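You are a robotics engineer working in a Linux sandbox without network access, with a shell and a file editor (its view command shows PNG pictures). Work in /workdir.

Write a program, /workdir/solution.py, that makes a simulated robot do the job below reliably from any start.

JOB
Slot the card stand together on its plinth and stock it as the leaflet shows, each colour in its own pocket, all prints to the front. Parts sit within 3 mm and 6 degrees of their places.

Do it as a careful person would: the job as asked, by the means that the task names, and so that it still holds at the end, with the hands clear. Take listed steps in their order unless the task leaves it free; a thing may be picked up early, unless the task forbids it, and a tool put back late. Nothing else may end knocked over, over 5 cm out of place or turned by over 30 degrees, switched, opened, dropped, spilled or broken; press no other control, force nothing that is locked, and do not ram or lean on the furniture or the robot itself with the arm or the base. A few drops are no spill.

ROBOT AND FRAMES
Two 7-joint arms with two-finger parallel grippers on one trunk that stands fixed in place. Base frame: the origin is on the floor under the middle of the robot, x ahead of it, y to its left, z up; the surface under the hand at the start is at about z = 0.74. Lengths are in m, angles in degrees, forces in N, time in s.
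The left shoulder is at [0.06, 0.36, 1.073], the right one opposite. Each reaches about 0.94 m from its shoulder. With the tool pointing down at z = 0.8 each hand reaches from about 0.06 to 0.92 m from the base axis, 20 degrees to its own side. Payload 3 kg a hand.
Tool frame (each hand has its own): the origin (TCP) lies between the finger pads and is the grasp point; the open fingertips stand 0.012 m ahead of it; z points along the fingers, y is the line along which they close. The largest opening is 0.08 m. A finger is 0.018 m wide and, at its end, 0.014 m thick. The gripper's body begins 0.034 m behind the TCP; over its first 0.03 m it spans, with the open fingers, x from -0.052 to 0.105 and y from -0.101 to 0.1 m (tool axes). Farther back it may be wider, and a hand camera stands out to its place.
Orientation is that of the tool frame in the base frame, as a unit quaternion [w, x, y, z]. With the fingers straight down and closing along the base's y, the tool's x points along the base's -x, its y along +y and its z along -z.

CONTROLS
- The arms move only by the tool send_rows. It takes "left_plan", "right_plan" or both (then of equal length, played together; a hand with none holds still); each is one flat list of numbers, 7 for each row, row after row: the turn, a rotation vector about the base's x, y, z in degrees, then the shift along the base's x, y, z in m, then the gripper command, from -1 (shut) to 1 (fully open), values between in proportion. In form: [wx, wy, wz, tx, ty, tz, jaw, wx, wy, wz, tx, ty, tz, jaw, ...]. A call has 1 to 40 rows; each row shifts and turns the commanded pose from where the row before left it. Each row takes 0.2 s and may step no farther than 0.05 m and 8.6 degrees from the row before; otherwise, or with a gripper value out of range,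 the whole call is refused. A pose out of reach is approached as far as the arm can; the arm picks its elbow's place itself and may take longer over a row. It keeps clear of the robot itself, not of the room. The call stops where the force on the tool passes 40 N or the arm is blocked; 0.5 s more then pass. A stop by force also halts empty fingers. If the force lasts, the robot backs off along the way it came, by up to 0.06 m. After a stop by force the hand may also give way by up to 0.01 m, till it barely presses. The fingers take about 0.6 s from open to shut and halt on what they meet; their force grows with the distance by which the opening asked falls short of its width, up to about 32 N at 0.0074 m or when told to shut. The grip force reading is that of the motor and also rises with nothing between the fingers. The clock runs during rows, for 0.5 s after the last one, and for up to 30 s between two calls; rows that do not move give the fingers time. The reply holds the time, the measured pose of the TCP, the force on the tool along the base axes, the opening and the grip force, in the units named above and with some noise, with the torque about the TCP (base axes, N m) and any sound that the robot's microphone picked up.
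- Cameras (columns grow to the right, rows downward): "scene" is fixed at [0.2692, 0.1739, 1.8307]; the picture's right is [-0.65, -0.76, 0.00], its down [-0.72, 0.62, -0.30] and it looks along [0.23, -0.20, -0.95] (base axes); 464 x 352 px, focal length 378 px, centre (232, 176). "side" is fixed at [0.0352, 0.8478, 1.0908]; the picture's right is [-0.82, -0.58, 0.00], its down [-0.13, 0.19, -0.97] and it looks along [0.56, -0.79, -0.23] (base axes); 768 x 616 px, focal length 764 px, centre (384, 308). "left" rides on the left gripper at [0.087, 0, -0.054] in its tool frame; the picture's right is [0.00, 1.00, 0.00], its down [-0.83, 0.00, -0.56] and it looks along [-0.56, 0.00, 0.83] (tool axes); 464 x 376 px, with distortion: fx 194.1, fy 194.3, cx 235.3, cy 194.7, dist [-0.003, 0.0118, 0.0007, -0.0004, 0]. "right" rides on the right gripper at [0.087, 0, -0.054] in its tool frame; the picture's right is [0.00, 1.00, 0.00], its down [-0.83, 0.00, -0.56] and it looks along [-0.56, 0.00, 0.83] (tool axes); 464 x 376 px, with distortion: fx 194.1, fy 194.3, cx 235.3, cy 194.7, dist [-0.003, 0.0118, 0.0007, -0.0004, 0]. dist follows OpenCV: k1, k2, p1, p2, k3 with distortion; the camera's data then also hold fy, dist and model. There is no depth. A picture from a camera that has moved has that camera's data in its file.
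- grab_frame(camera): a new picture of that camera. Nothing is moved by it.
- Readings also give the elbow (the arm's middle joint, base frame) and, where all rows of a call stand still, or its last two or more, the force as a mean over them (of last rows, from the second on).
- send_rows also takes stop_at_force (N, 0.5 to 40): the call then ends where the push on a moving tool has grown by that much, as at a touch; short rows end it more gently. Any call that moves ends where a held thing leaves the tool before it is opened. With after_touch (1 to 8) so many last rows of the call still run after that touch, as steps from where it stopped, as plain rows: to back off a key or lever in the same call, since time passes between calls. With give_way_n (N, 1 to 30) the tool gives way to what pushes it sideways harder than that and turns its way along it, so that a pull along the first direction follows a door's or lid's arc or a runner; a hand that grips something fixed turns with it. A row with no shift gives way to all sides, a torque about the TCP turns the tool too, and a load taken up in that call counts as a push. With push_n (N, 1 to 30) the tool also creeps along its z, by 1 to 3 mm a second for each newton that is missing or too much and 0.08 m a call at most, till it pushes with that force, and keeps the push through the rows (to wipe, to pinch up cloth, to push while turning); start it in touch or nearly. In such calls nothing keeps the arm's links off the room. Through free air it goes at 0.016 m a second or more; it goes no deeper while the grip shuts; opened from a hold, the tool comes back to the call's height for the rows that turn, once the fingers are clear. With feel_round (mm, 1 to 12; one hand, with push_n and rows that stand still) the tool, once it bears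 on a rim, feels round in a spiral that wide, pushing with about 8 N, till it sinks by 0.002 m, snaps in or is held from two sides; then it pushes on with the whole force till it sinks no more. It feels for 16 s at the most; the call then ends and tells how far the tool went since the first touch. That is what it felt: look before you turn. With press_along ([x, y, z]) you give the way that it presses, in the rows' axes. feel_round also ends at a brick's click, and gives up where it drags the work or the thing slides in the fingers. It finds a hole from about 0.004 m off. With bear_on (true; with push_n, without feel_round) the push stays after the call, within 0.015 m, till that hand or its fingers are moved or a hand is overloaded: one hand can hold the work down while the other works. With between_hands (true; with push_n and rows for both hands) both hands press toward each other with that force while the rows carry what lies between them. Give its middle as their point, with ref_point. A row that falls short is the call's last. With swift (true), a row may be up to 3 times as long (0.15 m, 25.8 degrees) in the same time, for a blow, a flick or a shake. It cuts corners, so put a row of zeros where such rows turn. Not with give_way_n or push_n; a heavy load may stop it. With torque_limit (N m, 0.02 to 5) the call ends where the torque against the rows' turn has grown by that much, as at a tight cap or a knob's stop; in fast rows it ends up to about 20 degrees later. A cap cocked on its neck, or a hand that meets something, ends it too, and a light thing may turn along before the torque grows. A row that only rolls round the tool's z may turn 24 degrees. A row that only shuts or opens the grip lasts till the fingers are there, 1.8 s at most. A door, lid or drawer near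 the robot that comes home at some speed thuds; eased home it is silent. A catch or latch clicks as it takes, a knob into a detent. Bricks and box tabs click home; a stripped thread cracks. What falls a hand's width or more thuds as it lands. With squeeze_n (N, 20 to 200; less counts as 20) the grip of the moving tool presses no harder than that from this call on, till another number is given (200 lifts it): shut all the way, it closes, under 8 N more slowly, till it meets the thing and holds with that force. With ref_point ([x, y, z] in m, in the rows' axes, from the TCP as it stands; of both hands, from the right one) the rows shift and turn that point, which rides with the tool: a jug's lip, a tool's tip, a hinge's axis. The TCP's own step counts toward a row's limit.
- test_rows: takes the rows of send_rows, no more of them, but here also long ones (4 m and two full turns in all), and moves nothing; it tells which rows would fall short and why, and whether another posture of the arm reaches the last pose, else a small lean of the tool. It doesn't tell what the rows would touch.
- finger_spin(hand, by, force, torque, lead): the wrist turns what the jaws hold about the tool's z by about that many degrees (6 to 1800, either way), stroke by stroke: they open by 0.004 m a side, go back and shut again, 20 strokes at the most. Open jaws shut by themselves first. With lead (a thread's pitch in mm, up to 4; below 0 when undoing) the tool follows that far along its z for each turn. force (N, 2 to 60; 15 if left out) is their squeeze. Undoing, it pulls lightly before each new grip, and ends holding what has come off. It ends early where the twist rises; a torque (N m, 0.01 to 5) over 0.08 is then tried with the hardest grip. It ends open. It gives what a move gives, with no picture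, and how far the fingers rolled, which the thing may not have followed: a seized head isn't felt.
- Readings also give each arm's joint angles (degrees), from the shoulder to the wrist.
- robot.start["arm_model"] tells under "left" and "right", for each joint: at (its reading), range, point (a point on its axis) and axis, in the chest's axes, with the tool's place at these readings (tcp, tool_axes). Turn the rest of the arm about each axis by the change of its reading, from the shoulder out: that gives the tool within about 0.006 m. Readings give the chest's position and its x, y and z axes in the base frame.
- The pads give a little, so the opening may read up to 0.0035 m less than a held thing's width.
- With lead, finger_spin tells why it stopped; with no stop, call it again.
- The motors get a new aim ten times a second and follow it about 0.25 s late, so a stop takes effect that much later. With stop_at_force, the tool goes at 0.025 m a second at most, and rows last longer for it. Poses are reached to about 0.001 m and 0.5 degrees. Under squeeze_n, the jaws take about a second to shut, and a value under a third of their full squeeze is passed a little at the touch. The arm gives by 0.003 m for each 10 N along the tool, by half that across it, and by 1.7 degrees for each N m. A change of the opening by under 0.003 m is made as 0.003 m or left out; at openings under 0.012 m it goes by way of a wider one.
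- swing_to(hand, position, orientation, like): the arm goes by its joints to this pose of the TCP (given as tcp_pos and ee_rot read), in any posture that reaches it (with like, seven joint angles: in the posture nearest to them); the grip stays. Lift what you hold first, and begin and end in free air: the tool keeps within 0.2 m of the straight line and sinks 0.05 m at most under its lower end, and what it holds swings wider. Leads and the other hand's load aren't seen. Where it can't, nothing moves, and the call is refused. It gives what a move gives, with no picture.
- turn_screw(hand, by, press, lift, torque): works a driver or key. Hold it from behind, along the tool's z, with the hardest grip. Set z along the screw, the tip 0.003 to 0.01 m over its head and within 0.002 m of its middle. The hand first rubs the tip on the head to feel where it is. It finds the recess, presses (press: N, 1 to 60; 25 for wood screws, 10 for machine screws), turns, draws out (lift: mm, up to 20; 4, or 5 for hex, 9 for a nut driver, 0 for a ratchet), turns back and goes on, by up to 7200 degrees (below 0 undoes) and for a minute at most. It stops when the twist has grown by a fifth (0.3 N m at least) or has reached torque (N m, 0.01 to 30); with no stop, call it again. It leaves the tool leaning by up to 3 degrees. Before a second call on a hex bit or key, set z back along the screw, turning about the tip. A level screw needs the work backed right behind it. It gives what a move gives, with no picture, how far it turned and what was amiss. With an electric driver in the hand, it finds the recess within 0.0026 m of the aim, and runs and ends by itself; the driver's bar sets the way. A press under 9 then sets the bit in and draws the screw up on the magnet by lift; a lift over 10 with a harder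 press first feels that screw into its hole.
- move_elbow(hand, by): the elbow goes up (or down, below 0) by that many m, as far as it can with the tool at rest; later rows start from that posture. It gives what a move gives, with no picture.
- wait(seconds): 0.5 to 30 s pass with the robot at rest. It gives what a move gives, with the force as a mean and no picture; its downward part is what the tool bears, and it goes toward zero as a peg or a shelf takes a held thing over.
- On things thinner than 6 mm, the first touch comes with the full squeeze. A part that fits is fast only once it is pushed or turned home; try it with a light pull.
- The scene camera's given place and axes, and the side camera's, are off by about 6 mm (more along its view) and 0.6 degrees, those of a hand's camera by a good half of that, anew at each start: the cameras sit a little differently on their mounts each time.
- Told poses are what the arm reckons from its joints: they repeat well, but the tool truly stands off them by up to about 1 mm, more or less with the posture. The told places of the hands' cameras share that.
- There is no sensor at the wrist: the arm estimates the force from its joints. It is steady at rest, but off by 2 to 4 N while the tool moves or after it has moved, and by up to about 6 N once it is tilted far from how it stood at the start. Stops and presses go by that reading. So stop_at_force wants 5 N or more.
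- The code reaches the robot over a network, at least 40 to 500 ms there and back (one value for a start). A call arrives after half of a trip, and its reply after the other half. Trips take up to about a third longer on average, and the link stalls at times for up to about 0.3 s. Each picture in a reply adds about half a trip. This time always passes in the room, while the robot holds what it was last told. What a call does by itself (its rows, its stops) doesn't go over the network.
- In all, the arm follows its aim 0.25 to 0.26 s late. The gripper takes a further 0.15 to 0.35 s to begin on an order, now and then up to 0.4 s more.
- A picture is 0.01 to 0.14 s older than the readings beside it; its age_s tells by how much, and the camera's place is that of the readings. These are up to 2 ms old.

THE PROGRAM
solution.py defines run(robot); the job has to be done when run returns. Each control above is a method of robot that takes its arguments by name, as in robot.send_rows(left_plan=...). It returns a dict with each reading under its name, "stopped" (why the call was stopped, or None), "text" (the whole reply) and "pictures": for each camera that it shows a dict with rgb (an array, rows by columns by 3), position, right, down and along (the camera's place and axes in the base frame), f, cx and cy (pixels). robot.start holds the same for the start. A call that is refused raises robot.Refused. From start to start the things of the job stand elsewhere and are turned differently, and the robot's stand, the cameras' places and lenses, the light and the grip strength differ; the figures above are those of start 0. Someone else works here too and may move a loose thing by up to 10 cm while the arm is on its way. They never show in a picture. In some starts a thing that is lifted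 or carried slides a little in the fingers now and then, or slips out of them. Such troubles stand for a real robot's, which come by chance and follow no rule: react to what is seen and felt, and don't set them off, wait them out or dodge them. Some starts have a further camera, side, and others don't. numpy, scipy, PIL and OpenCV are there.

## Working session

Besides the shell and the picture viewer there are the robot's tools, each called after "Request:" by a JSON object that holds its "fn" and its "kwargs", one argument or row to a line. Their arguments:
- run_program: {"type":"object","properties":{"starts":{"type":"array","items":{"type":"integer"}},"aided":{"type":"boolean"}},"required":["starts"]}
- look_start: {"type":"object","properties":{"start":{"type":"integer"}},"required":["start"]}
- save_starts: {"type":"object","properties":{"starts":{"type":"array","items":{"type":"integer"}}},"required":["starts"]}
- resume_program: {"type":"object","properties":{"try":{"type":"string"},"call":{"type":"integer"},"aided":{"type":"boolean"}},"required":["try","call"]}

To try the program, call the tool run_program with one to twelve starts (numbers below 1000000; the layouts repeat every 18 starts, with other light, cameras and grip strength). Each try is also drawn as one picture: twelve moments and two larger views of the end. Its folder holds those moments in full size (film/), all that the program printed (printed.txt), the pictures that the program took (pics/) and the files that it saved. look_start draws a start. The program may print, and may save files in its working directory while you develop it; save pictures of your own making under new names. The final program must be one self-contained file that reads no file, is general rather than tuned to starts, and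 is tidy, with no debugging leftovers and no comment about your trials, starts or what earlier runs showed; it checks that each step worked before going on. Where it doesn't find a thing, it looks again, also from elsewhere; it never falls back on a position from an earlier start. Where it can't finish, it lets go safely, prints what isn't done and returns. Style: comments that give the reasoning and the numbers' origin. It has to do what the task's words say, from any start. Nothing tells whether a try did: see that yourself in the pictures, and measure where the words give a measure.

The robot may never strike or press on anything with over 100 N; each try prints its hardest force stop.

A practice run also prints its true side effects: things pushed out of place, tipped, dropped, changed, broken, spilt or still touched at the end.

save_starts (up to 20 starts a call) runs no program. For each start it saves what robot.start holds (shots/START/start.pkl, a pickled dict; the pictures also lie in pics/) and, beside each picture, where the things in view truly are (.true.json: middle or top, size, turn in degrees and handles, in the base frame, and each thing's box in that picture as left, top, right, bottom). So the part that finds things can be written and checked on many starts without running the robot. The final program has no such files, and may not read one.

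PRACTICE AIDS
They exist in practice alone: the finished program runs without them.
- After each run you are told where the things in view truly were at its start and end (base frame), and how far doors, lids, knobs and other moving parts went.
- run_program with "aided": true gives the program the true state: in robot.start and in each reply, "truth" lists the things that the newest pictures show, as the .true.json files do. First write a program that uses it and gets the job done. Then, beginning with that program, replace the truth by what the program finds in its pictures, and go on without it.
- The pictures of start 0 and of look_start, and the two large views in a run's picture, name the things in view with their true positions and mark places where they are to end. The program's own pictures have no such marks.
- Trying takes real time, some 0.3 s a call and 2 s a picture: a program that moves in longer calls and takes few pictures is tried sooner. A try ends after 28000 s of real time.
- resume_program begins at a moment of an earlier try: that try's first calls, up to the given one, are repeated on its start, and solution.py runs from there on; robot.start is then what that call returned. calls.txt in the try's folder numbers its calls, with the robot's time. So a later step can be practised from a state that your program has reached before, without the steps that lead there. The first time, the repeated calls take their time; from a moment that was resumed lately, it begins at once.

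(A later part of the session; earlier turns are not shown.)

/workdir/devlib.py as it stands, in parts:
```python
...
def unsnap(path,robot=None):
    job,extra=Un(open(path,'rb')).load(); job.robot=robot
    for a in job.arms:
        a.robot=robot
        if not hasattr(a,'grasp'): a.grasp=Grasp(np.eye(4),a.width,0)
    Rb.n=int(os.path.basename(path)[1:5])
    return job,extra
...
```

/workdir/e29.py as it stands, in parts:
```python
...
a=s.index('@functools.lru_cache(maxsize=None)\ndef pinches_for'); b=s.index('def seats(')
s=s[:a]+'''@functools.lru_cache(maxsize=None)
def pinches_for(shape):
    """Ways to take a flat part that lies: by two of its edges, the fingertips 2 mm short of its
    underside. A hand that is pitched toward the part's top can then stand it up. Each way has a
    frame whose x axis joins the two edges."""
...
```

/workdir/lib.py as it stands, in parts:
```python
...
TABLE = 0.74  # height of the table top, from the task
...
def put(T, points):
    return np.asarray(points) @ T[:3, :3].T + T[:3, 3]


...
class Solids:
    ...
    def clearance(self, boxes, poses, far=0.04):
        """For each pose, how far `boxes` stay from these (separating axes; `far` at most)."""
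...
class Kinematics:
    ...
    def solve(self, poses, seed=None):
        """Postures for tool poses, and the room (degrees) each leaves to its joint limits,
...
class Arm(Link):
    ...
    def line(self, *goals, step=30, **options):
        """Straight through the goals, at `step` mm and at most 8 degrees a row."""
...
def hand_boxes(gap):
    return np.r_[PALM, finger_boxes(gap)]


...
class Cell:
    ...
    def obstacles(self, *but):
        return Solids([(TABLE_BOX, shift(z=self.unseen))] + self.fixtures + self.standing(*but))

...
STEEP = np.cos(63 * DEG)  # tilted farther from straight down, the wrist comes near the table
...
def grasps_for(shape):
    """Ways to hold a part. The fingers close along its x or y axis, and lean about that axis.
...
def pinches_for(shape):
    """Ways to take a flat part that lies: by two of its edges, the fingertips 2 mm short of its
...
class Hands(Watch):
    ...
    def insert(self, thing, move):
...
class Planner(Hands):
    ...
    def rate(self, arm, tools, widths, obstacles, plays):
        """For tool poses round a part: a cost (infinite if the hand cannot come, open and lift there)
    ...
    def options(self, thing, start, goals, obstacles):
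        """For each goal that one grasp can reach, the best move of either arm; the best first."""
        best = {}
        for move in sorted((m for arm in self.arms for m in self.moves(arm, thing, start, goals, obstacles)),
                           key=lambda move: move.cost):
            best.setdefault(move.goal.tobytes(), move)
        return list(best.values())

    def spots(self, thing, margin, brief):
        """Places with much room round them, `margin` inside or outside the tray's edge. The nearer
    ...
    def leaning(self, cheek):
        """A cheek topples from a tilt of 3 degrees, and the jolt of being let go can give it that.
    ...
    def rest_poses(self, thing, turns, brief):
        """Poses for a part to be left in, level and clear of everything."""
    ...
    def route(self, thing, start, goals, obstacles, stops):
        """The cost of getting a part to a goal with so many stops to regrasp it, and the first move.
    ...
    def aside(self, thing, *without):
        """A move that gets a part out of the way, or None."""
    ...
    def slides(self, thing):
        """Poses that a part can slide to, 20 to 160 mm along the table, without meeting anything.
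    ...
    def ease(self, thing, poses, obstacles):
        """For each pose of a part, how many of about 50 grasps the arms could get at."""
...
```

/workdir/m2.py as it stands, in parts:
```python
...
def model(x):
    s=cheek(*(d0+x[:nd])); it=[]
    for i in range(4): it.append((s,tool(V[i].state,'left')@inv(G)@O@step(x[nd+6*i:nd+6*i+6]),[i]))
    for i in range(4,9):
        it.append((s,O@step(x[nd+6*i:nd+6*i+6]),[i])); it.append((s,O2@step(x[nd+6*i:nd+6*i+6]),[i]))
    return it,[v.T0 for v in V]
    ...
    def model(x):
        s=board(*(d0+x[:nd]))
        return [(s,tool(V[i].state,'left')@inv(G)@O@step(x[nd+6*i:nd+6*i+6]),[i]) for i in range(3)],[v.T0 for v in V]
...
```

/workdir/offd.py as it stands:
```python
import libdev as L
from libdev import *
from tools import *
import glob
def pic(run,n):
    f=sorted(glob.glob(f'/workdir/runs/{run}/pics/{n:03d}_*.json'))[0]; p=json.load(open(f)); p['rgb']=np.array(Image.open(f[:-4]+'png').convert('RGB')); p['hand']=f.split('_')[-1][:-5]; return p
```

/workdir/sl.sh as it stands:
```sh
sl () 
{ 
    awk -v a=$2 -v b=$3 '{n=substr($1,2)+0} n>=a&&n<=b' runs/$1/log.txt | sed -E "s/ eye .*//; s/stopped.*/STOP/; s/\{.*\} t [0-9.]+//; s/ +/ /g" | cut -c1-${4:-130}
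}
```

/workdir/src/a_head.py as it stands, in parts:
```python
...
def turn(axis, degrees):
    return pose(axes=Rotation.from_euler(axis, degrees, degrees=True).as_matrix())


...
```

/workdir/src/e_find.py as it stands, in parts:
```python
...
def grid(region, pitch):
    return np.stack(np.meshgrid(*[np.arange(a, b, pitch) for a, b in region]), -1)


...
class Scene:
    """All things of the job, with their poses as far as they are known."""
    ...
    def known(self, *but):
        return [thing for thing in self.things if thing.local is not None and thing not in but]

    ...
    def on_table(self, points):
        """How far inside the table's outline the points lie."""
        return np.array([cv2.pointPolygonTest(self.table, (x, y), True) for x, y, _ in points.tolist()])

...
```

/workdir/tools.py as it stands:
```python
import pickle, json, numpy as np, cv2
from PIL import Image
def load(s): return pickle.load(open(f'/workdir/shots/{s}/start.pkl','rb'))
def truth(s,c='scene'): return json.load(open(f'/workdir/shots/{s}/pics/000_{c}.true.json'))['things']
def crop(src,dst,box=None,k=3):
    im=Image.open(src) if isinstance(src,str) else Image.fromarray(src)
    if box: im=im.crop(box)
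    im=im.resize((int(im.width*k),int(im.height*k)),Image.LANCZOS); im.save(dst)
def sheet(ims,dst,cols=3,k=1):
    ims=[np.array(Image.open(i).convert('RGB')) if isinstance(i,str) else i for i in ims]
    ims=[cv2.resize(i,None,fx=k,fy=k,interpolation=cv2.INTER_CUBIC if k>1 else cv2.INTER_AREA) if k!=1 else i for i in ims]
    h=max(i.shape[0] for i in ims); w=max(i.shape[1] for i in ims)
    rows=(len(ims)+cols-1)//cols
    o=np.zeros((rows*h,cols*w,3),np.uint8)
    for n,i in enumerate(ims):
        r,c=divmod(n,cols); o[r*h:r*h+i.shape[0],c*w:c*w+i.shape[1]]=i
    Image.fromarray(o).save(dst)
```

View /workdir/v/a.png

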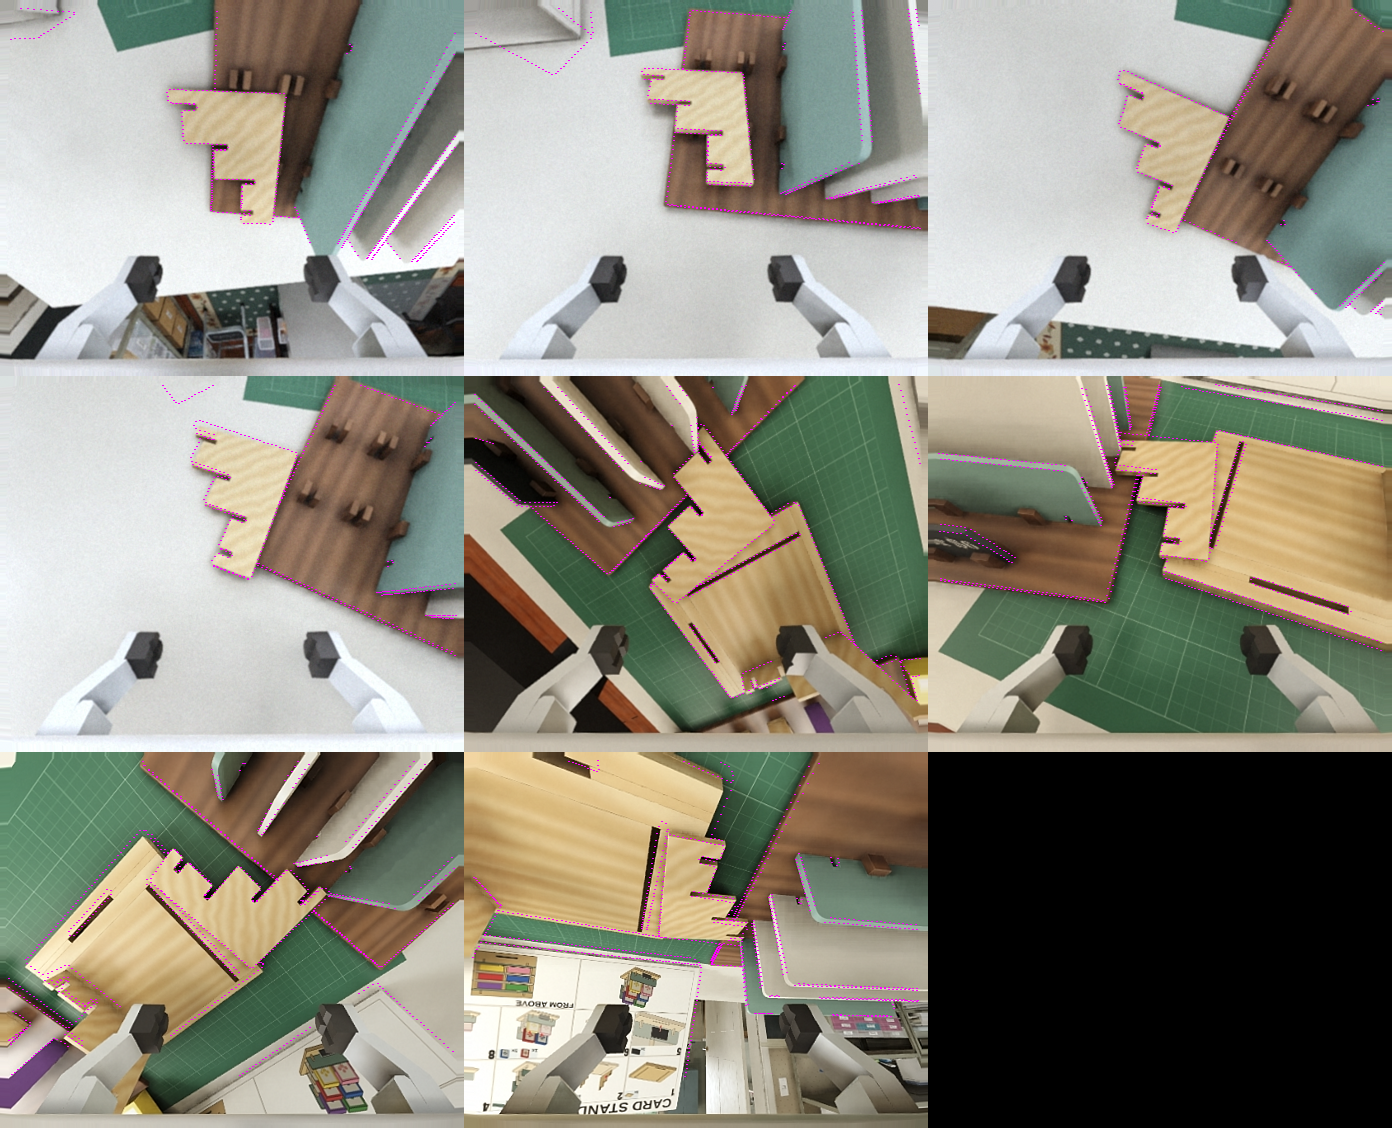

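```bash
cd /workdir && . ./sl.sh; for ab in "182 191" "201 210" "268 279" "315 322"; do sl 055_start103 $ab 150 | grep -E "send_|pick|swing|fit [13] cheek" | tail -8; echo; done; grep -E "^\[(18[6-9]|190|20[5-9]|27[5-8]|319|32[01])\] .*send_" runs/055_start103/log.txt | sed -E 's/\{.*\} t [0-9.]+//; s/stopped.*(changed|passed its limit at [0-9]+).*/\1/; s/ +/ /g' | cut -c1-120 | grep -E "changed|passed"
cat > t114.py <<'E'
from offd import *
L.note=lambda *a:None
J,V=unsnap('runs/055_start104/s0280_i_cheek2.pkl'); S=J.scene; t=S.cheeks[1]
ob=J.obstacles(t); G=grasps_for(t.shape)+pinches_for(t.shape)
print(t.T,J.snags,len(J.setbacks))
tools=t.T@np.array([g.T for g in G]); W=np.array([g.width for g in G])
for arm in J.arms:
    c,o=J.rate(arm,tools,W,ob,(18,10,6)); 
    for g,T,ci in zip(G,tools,c):
        if g.pinch and -T[2,2]>STEEP and arm is J.left: print(arm.name,g.width,(T[:3,3]*1e3).round(),T[:3,2],'cost',round(ci,1),'reach',arm.model.solve(T)[1].round(),'room',(ob.clearance(hand_boxes(g.width+10),T)*1e3).round(1))
goals=np.array([t.T]+J.slides(t)); print(len(goals)); e=J.ease(t,goals,ob)
for k in np.argsort(-e)[:10]: print(e[k],(goals[k]-t.T)[:3,3]*1e3)
print(e[0],J.aside(t))
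E
python t114.py
```

```text
[186] fit 1 cheek 2:0.84/116 | cheek 2[-0. -0.16 -0.75 -0.07 -0. -0. ]
[186] fit 3 cheek 2:0.73/390 | cheek 2[-0. -0.2 -0.44 -0.2 -0.01 0. ]
[187] send_ l 1 t 408.3 [543.3 206.4 820.7] F [-0.5, 0.7, -0.4] gap 65.0 
[188] send_ l 1 t 409.3 [541.9 213.2 807.7] F [-0.8, 0.4, -1.8] gap 65.0 
[189] send_ l 15 [537.7 234.8 769.8] F [1.4, 0.9, 0.7] gap 65.0 
[190] send_ l 1 t 414.0 [537.8 234.7 769.9] F [1.4, 0.9, 0.7] gap 65.0 
[191] send_ l 1 [537.8 234.4 770.9] F [0.0, -0.3, 3.0] gap 0.0 
[191] TROUBLE in pick : the fingers missed the cheek 2

[204] fit 3 cheek 2:0.76/362 | cheek 2[ 0. 3.99 -0.45 0.33 -0. 0. ]
[205] send_ r 1 t 449.5 [545.4 206.4 820.5] F [0.7, 0.9, -1.1] gap 65.0 
[206] send_ r 1 t 450.5 [547.5 214.6 807.5] F [0.0, 0.8, -1.3] gap 65.0 
[207] send_ r 15 [542.7 235.5 769.2] F [0.2, 0.0, -1.2] gap 65.0 
[208] send_ r 1 t 455.2 [542.8 235.4 769.4] F [0.4, -0.1, -1.2] gap 65.0 
[209] send_ r 1 [543.5 235.8 770.8] F [1.1, 0.3, 0.7] gap 32.8 STOP
[209] TROUBLE in pick : the right arm has bumped into something
[210] send_ r 1 t 458.1 [543.7 235.4 770.6] F [1.9, 0.8, 2.3] gap 42.8 stops so far:1, the hardest at 40 N

[274] fit 1 cheek 2:0.85/125 | cheek 2[-0. 0.06 0.25 0.05 -0. -0. ]
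[274] fit 3 cheek 2:0.83/387 | cheek 2[-0. 0.05 0.18 0.06 -0.01 0. ]
[275] send_ l 1 t 612.0 [566.1 202.3 820.9] F [0.6, -0.1, -0.9] gap 65.0 stops so far:1, the hardest at 40 N
[276] send_ l 1 t 613.0 [565. 209.6 807.8] F [1.4, -1.2, 0.0] gap 65.0 stops so far:1, the hardest at 40 N
[277] send_ l 15 [562.5 231.7 769.9] F [0.3, -0.9, 0.3] gap 65.0 stops so far:1, the hardest at 40 N
[278] send_ l 1 t 617.6 [562.5 231.5 770.1] F [0.3, -0.8, 0.2] gap 65.0 stops so far:1, the hardest at 40 N
[279] send_ l 1 [562.5 231.6 770.4] F [0.1, -1.3, 2.7] gap 0.0 stops so far:1, the hardest at 40 N
[279] TROUBLE in pick : the fingers missed the cheek 2

[317] fit 1 cheek 2:0.81/121 | cheek 2[ 0. 4.08 -0.19 -0.01 -0. -0. ]
[317] fit 3 cheek 2:0.77/367 | cheek 2[ 0. 3.78 -0.02 -0.02 -0. -0. ]
[318] send_ r 1 t 710.7 [567.8 182.7 820.5] F [0.8, 0.8, -1.6] gap 65.5 stops so far:1, the hardest at 40 N
[319] send_ r 1 t 711.7 [570.9 190.6 808. ] F [0.7, 0.9, -1.0] gap 65.5 stops so far:1, the hardest at 40 N
[320] send_ r 15 [569.8 212.8 769.3] F [-0.3, 1.2, -0.3] gap 65.5 stops so far:1, the hardest at 40 N
[321] send_ r 1 t 716.4 [569.9 212.7 769.6] F [-0.4, 1.1, -0.3] gap 65.5 stops so far:1, the hardest at 40 N
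[322] send_ r 1 [569.4 212.3 769.4] F [-0.1, 0.9, -0.9] gap 0.0 stops so far:1, the hardest at 40 N
[322] TROUBLE in pick : the fingers missed the cheek 2

[209] send_ r 1 [543.5 235.8 770.8] F [1.1, 0.3, 0.7] gap 32.8 passed its limit at 40
[[ 0.   -0.2   0.98  0.76]
 [-0.   -0.98 -0.2   0.44]
 [ 1.   -0.   -0.    0.75]
 [ 0.    0.    0.    1.  ]] [] 0
left 47.1 [831. 377. 762.] [-0.  0. -1.] cost 1.2 reach [29.] room [3.4]
left 47.1 [831. 377. 762.] [-0.  0. -1.] cost 0.8 reach [20.] room [9.7]
left 47.1 [831. 377. 765.] [-0.49  0.1  -0.87] cost inf reach [-1.] room [-12.4]
left 47.1 [831. 377. 765.] [-0.49  0.1  -0.87] cost inf reach [-1.] room [-3.5]
left 47.1 [831. 377. 765.] [-0.6   0.12 -0.79] cost inf reach [-1.] room [-14.1]
left 47.1 [831. 377. 765.] [-0.6   0.12 -0.79] cost inf reach [-1.] room [-11.1]
left 47.1 [831. 377. 765.] [-0.69  0.14 -0.71] cost inf reach [-1.] room [-15.2]
left 47.1 [831. 377. 765.] [-0.69  0.14 -0.71] cost inf reach [-1.] room [-21.4]
left 47.1 [831. 377. 765.] [ 0.49 -0.1  -0.87] cost inf reach [38.] room [-8.7]
left 47.1 [831. 377. 765.] [ 0.49 -0.1  -0.87] cost inf reach [24.] room [9.7]
left 37.3 [785. 462. 762.] [-0.  0. -1.] cost 1.9 reach [42.] room [1.9]
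left 37.3 [785. 462. 762.] [-0.  0. -1.] cost 1.9 reach [42.] room [1.9]
left 37.3 [785. 462. 765.] [ 0.1   0.49 -0.87] cost 2.1 reach [43.] room [1.9]
left 37.3 [785. 462. 765.] [ 0.1   0.49 -0.87] cost 2.3 reach [19.] room [1.9]
left 37.3 [785. 462. 765.] [-0.1  -0.49 -0.87] cost 2.2 reach [25.] room [1.9]
left 37.3 [785. 462. 765.] [-0.1  -0.49 -0.87] cost 2.2 reach [25.] room [1.9]
left 67.3 [794. 428. 762.] [-0.  0. -1.] cost 1.9 reach [41.] room [2.]
left 67.3 [794. 428. 762.] [-0.  0. -1.] cost 1.9 reach [41.] room [2.]
left 67.3 [794. 428. 765.] [ 0.1   0.49 -0.87] cost 2.1 reach [42.] room [2.]
left 67.3 [794. 428. 765.] [ 0.1   0.49 -0.87] cost 2.3 reach [18.] room [2.]
left 67.3 [794. 428. 765.] [-0.1  -0.49 -0.87] cost 2.2 reach [25.] room [2.]
left 67.3 [794. 428. 765.] [-0.1  -0.49 -0.87] cost 2.2 reach [25.] room [2.]
38
14 [0. 0. 0.]
13 [10.   17.32  0.  ]
13 [ 3.47 19.7   0.  ]
12 [-6.95 39.39  0.  ]
12 [-3.47 19.7   0.  ]
12 [-10.    17.32   0.  ]
8 [ 6.95 39.39  0.  ]
8 [13.89 78.78  0.  ]
8 [ -3.47 -19.7    0.  ]
8 [10.42 59.09  0.  ]
14 Move(cost=np.float64(6.646926443639253), arm=<libdev.Arm object at 0x7efdb6789d30>, grasp=Grasp(T=array([[-0.5 ,  0.  , -0.87,  0.01],
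       [-0.87, -0.  ,  0.5 , -0.03],
       [ 0.  ,  1.  ,  0.  ,  0.02],
       [ 0.  ,  0.  ,  0.  ,  1.  ]]), width=37.3, cost=3, pinch=True, spare=0), goal=array([[-0.5 , -0.  , -0.86,  0.8 ],
       [ 0.86, -0.  , -0.5 ,  0.16],
       [ 0.  , -1.  ,  0.  ,  0.81],
       [ 0.  ,  0.  ,  0.  ,  1.  ]]), opening=np.float64(55.3), release=np.float64(47.3))
```

```bash
cd /workdir && cat src/a_head.py | sed -n 1,82p; cat > t115.py <<'E'
from offd import *
L.note=lambda *a:None
J,V=unsnap('runs/055_start104/s0280_i_cheek2.pkl'); S=J.scene; t=S.cheeks[1]
ob=J.obstacles(t); goals=J.goals(t,t.seat)
rests=J.rest_poses(t,[turn('y',90),turn('y',-90)],True); O=J.options(t,t.T,rests,ob); print(len(rests),len(O),len(J.leaning(t)))
t0=time.time()
for i,m in enumerate(O):
    c,_=J.route(t,m.goal,goals,ob,1); print(i,round(m.cost,1),m.goal[:2,3].round(2),m.goal[:2,2].round(1),round(c,1))
print(time.time()-t0)
E
python t115.py | awk 'NR<28 || !/inf/'
```

```text
"""Slots the card stand together on its plinth and stocks it as its leaflet shows."""
import collections
import contextlib
import copy
import functools
import itertools

import cv2
import numpy as np
from scipy.spatial.transform import Rotation

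MM = 0.001
DEG = np.pi / 180
TABLE = 0.74  # height of the table top, from the task
HANDS = ("left", "right")


# ---------------------------------------------------------------- poses (4 x 4 matrices)

def pose(place=(0, 0, 0), axes=None):
    out = np.eye(4)
    out[:3, 3] = place
    if axes is not None:
        out[:3, :3] = axes
    return out


def shift(x=0.0, y=0.0, z=0.0):
    """A shift, in mm."""
    return pose(np.array([x, y, z]) * MM)


def turn(axis, degrees):
    return pose(axes=Rotation.from_euler(axis, degrees, degrees=True).as_matrix())


def inv(T):
    return np.linalg.inv(T)


def put(T, points):
    return np.asarray(points) @ T[:3, :3].T + T[:3, 3]


def from_twist(v):
    """The pose of a shift (m) and a rotation vector (rad); also for a stack of them."""
    v = np.asarray(v, float)
    out = np.zeros(v.shape[:-1] + (4, 4))
    out[..., :3, :3] = Rotation.from_rotvec(v[..., 3:].reshape(-1, 3)).as_matrix().reshape(v.shape[:-1] + (3, 3))
    out[..., :3, 3] = v[..., :3]
    out[..., 3, 3] = 1
    return out


def to_twist(T):
    return np.r_[T[:3, 3], Rotation.from_matrix(T[:3, :3]).as_rotvec()]


def apart(A, B):
    """Distance (mm) and angle (degrees) between two poses."""
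    v = to_twist(inv(A) @ B)
    return np.linalg.norm(v[:3]) / MM, np.linalg.norm(v[3:]) / DEG


def between(A, B, share):
    return A @ from_twist(to_twist(inv(A) @ B) * share)


def heading(T):
    """Direction of the x axis, seen from above, in degrees."""
    return np.arctan2(T[1, 0], T[0, 0]) / DEG


def raised(T, mm):
    return shift(z=mm) @ T


def boxes_mm(rows):
    """Boxes as (n, axis, low/high) in m, from rows [x0, x1, y0, y1, z0, z1] in mm."""
    return np.array(rows, float).reshape(-1, 3, 2) * MM


30 0 14
4.0531158447265625e-06
```

```bash
cd /workdir && cat > t115.py <<'E'
from offd import *
L.note=lambda *a:None
J,V=unsnap('runs/055_start104/s0280_i_cheek2.pkl'); S=J.scene; t=S.cheeks[1]
ob=J.obstacles(t); goals=J.goals(t,t.seat)
print(Scene.REGION,S.table)
print(np.round(J.spots(t,0.067,True),2))
rests=J.rest_poses(t,[turn('y',90),turn('y',-90)],True)
print([(T[:2,3].round(2).tolist(),int(T[2,0])) for T in rests][::3])
im=np.full((800,1300,3),255,np.uint8); P=lambda p:(int(650-p[1]*1000),int(800-(p[0]-0.2)*1000))
for x in S.known():
    for e in x.shape.edges: cv2.line(im,P(put(x.T,e[0])),P(put(x.T,e[1])),(0,0,255) if x is t else (0,0,0),1)
pl=np.insert(grid(((0.1,1.1),(-.7,.7)),0.01).reshape(-1,2),2,TABLE,axis=1); on=S.on_table(pl)
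for p in pl[abs(on)<0.006]: cv2.circle(im,P(p),1,(255,0,0),-1)
for p in J.spots(t,0.067,True): cv2.circle(im,P(p),5,(0,160,0),-1)
cv2.imwrite('v/a.png',cv2.resize(im,None,fx=.7,fy=.7,interpolation=cv2.INTER_AREA))
E
python t115.py; sed -n '/def find_table/,/def on_tray/p' src/e_find.py
```

```text
((0.2, 0.92), (-0.66, 0.62)) [[[ 0.9   0.62]]

 [[ 0.57  0.62]]

 [[ 0.38  0.57]]

 [[ 0.38 -0.52]]

 [[ 0.9  -0.52]]]
[[ 0.79 -0.4   0.74]
 [ 0.65 -0.42  0.74]]
[([0.78, -0.35], -1), ([0.74, -0.43], 0), ([0.83, -0.43], -1), ([0.65, -0.37], -1), ([0.68, -0.47], 0), ([0.79, -0.46], 1), ([0.83, -0.38], 0), ([0.74, -0.38], 1), ([0.65, -0.47], 1), ([0.6, -0.42], 1)]
    def find_table(self, views):
        """The outline round all wide areas that most views show white, or green for the mat."""
        lattice = np.insert(grid(self.REGION, 0.015), 2, TABLE, axis=2)
        bare, counts = [NAMES.index(name) for name in ("white", "pale", "mat")], 0
        for view, kinds in zip(views, Evidence(views, self.known()).kinds):
            masks = np.float32(np.stack([np.isin(kinds, bare), kinds != HIDDEN], 2))
            counts += cv2.remap(masks, np.float32(view.project(lattice)), None, cv2.INTER_NEAREST)
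        # It takes three views at the least, and patches of 0.075 m each way.
        top = cv2.morphologyEx(np.uint8(counts[..., 0] >= 0.75 * (counts[..., 1] + 1)), cv2.MORPH_OPEN,
                               np.ones((5, 5)), borderValue=0)
        bases = [put(base.T, base.shape.corners) for base in (self.tray, self.rack, self.plinth)]
        self.table = cv2.convexHull(np.float32(np.concatenate([lattice[top > 0], *bases])[:, :2]))

    def on_table(self, points):
        """How far inside the table's outline the points lie."""
        return np.array([cv2.pointPolygonTest(self.table, (x, y), True) for x, y, _ in points.tolist()])

    def on_tray(self, points):
```

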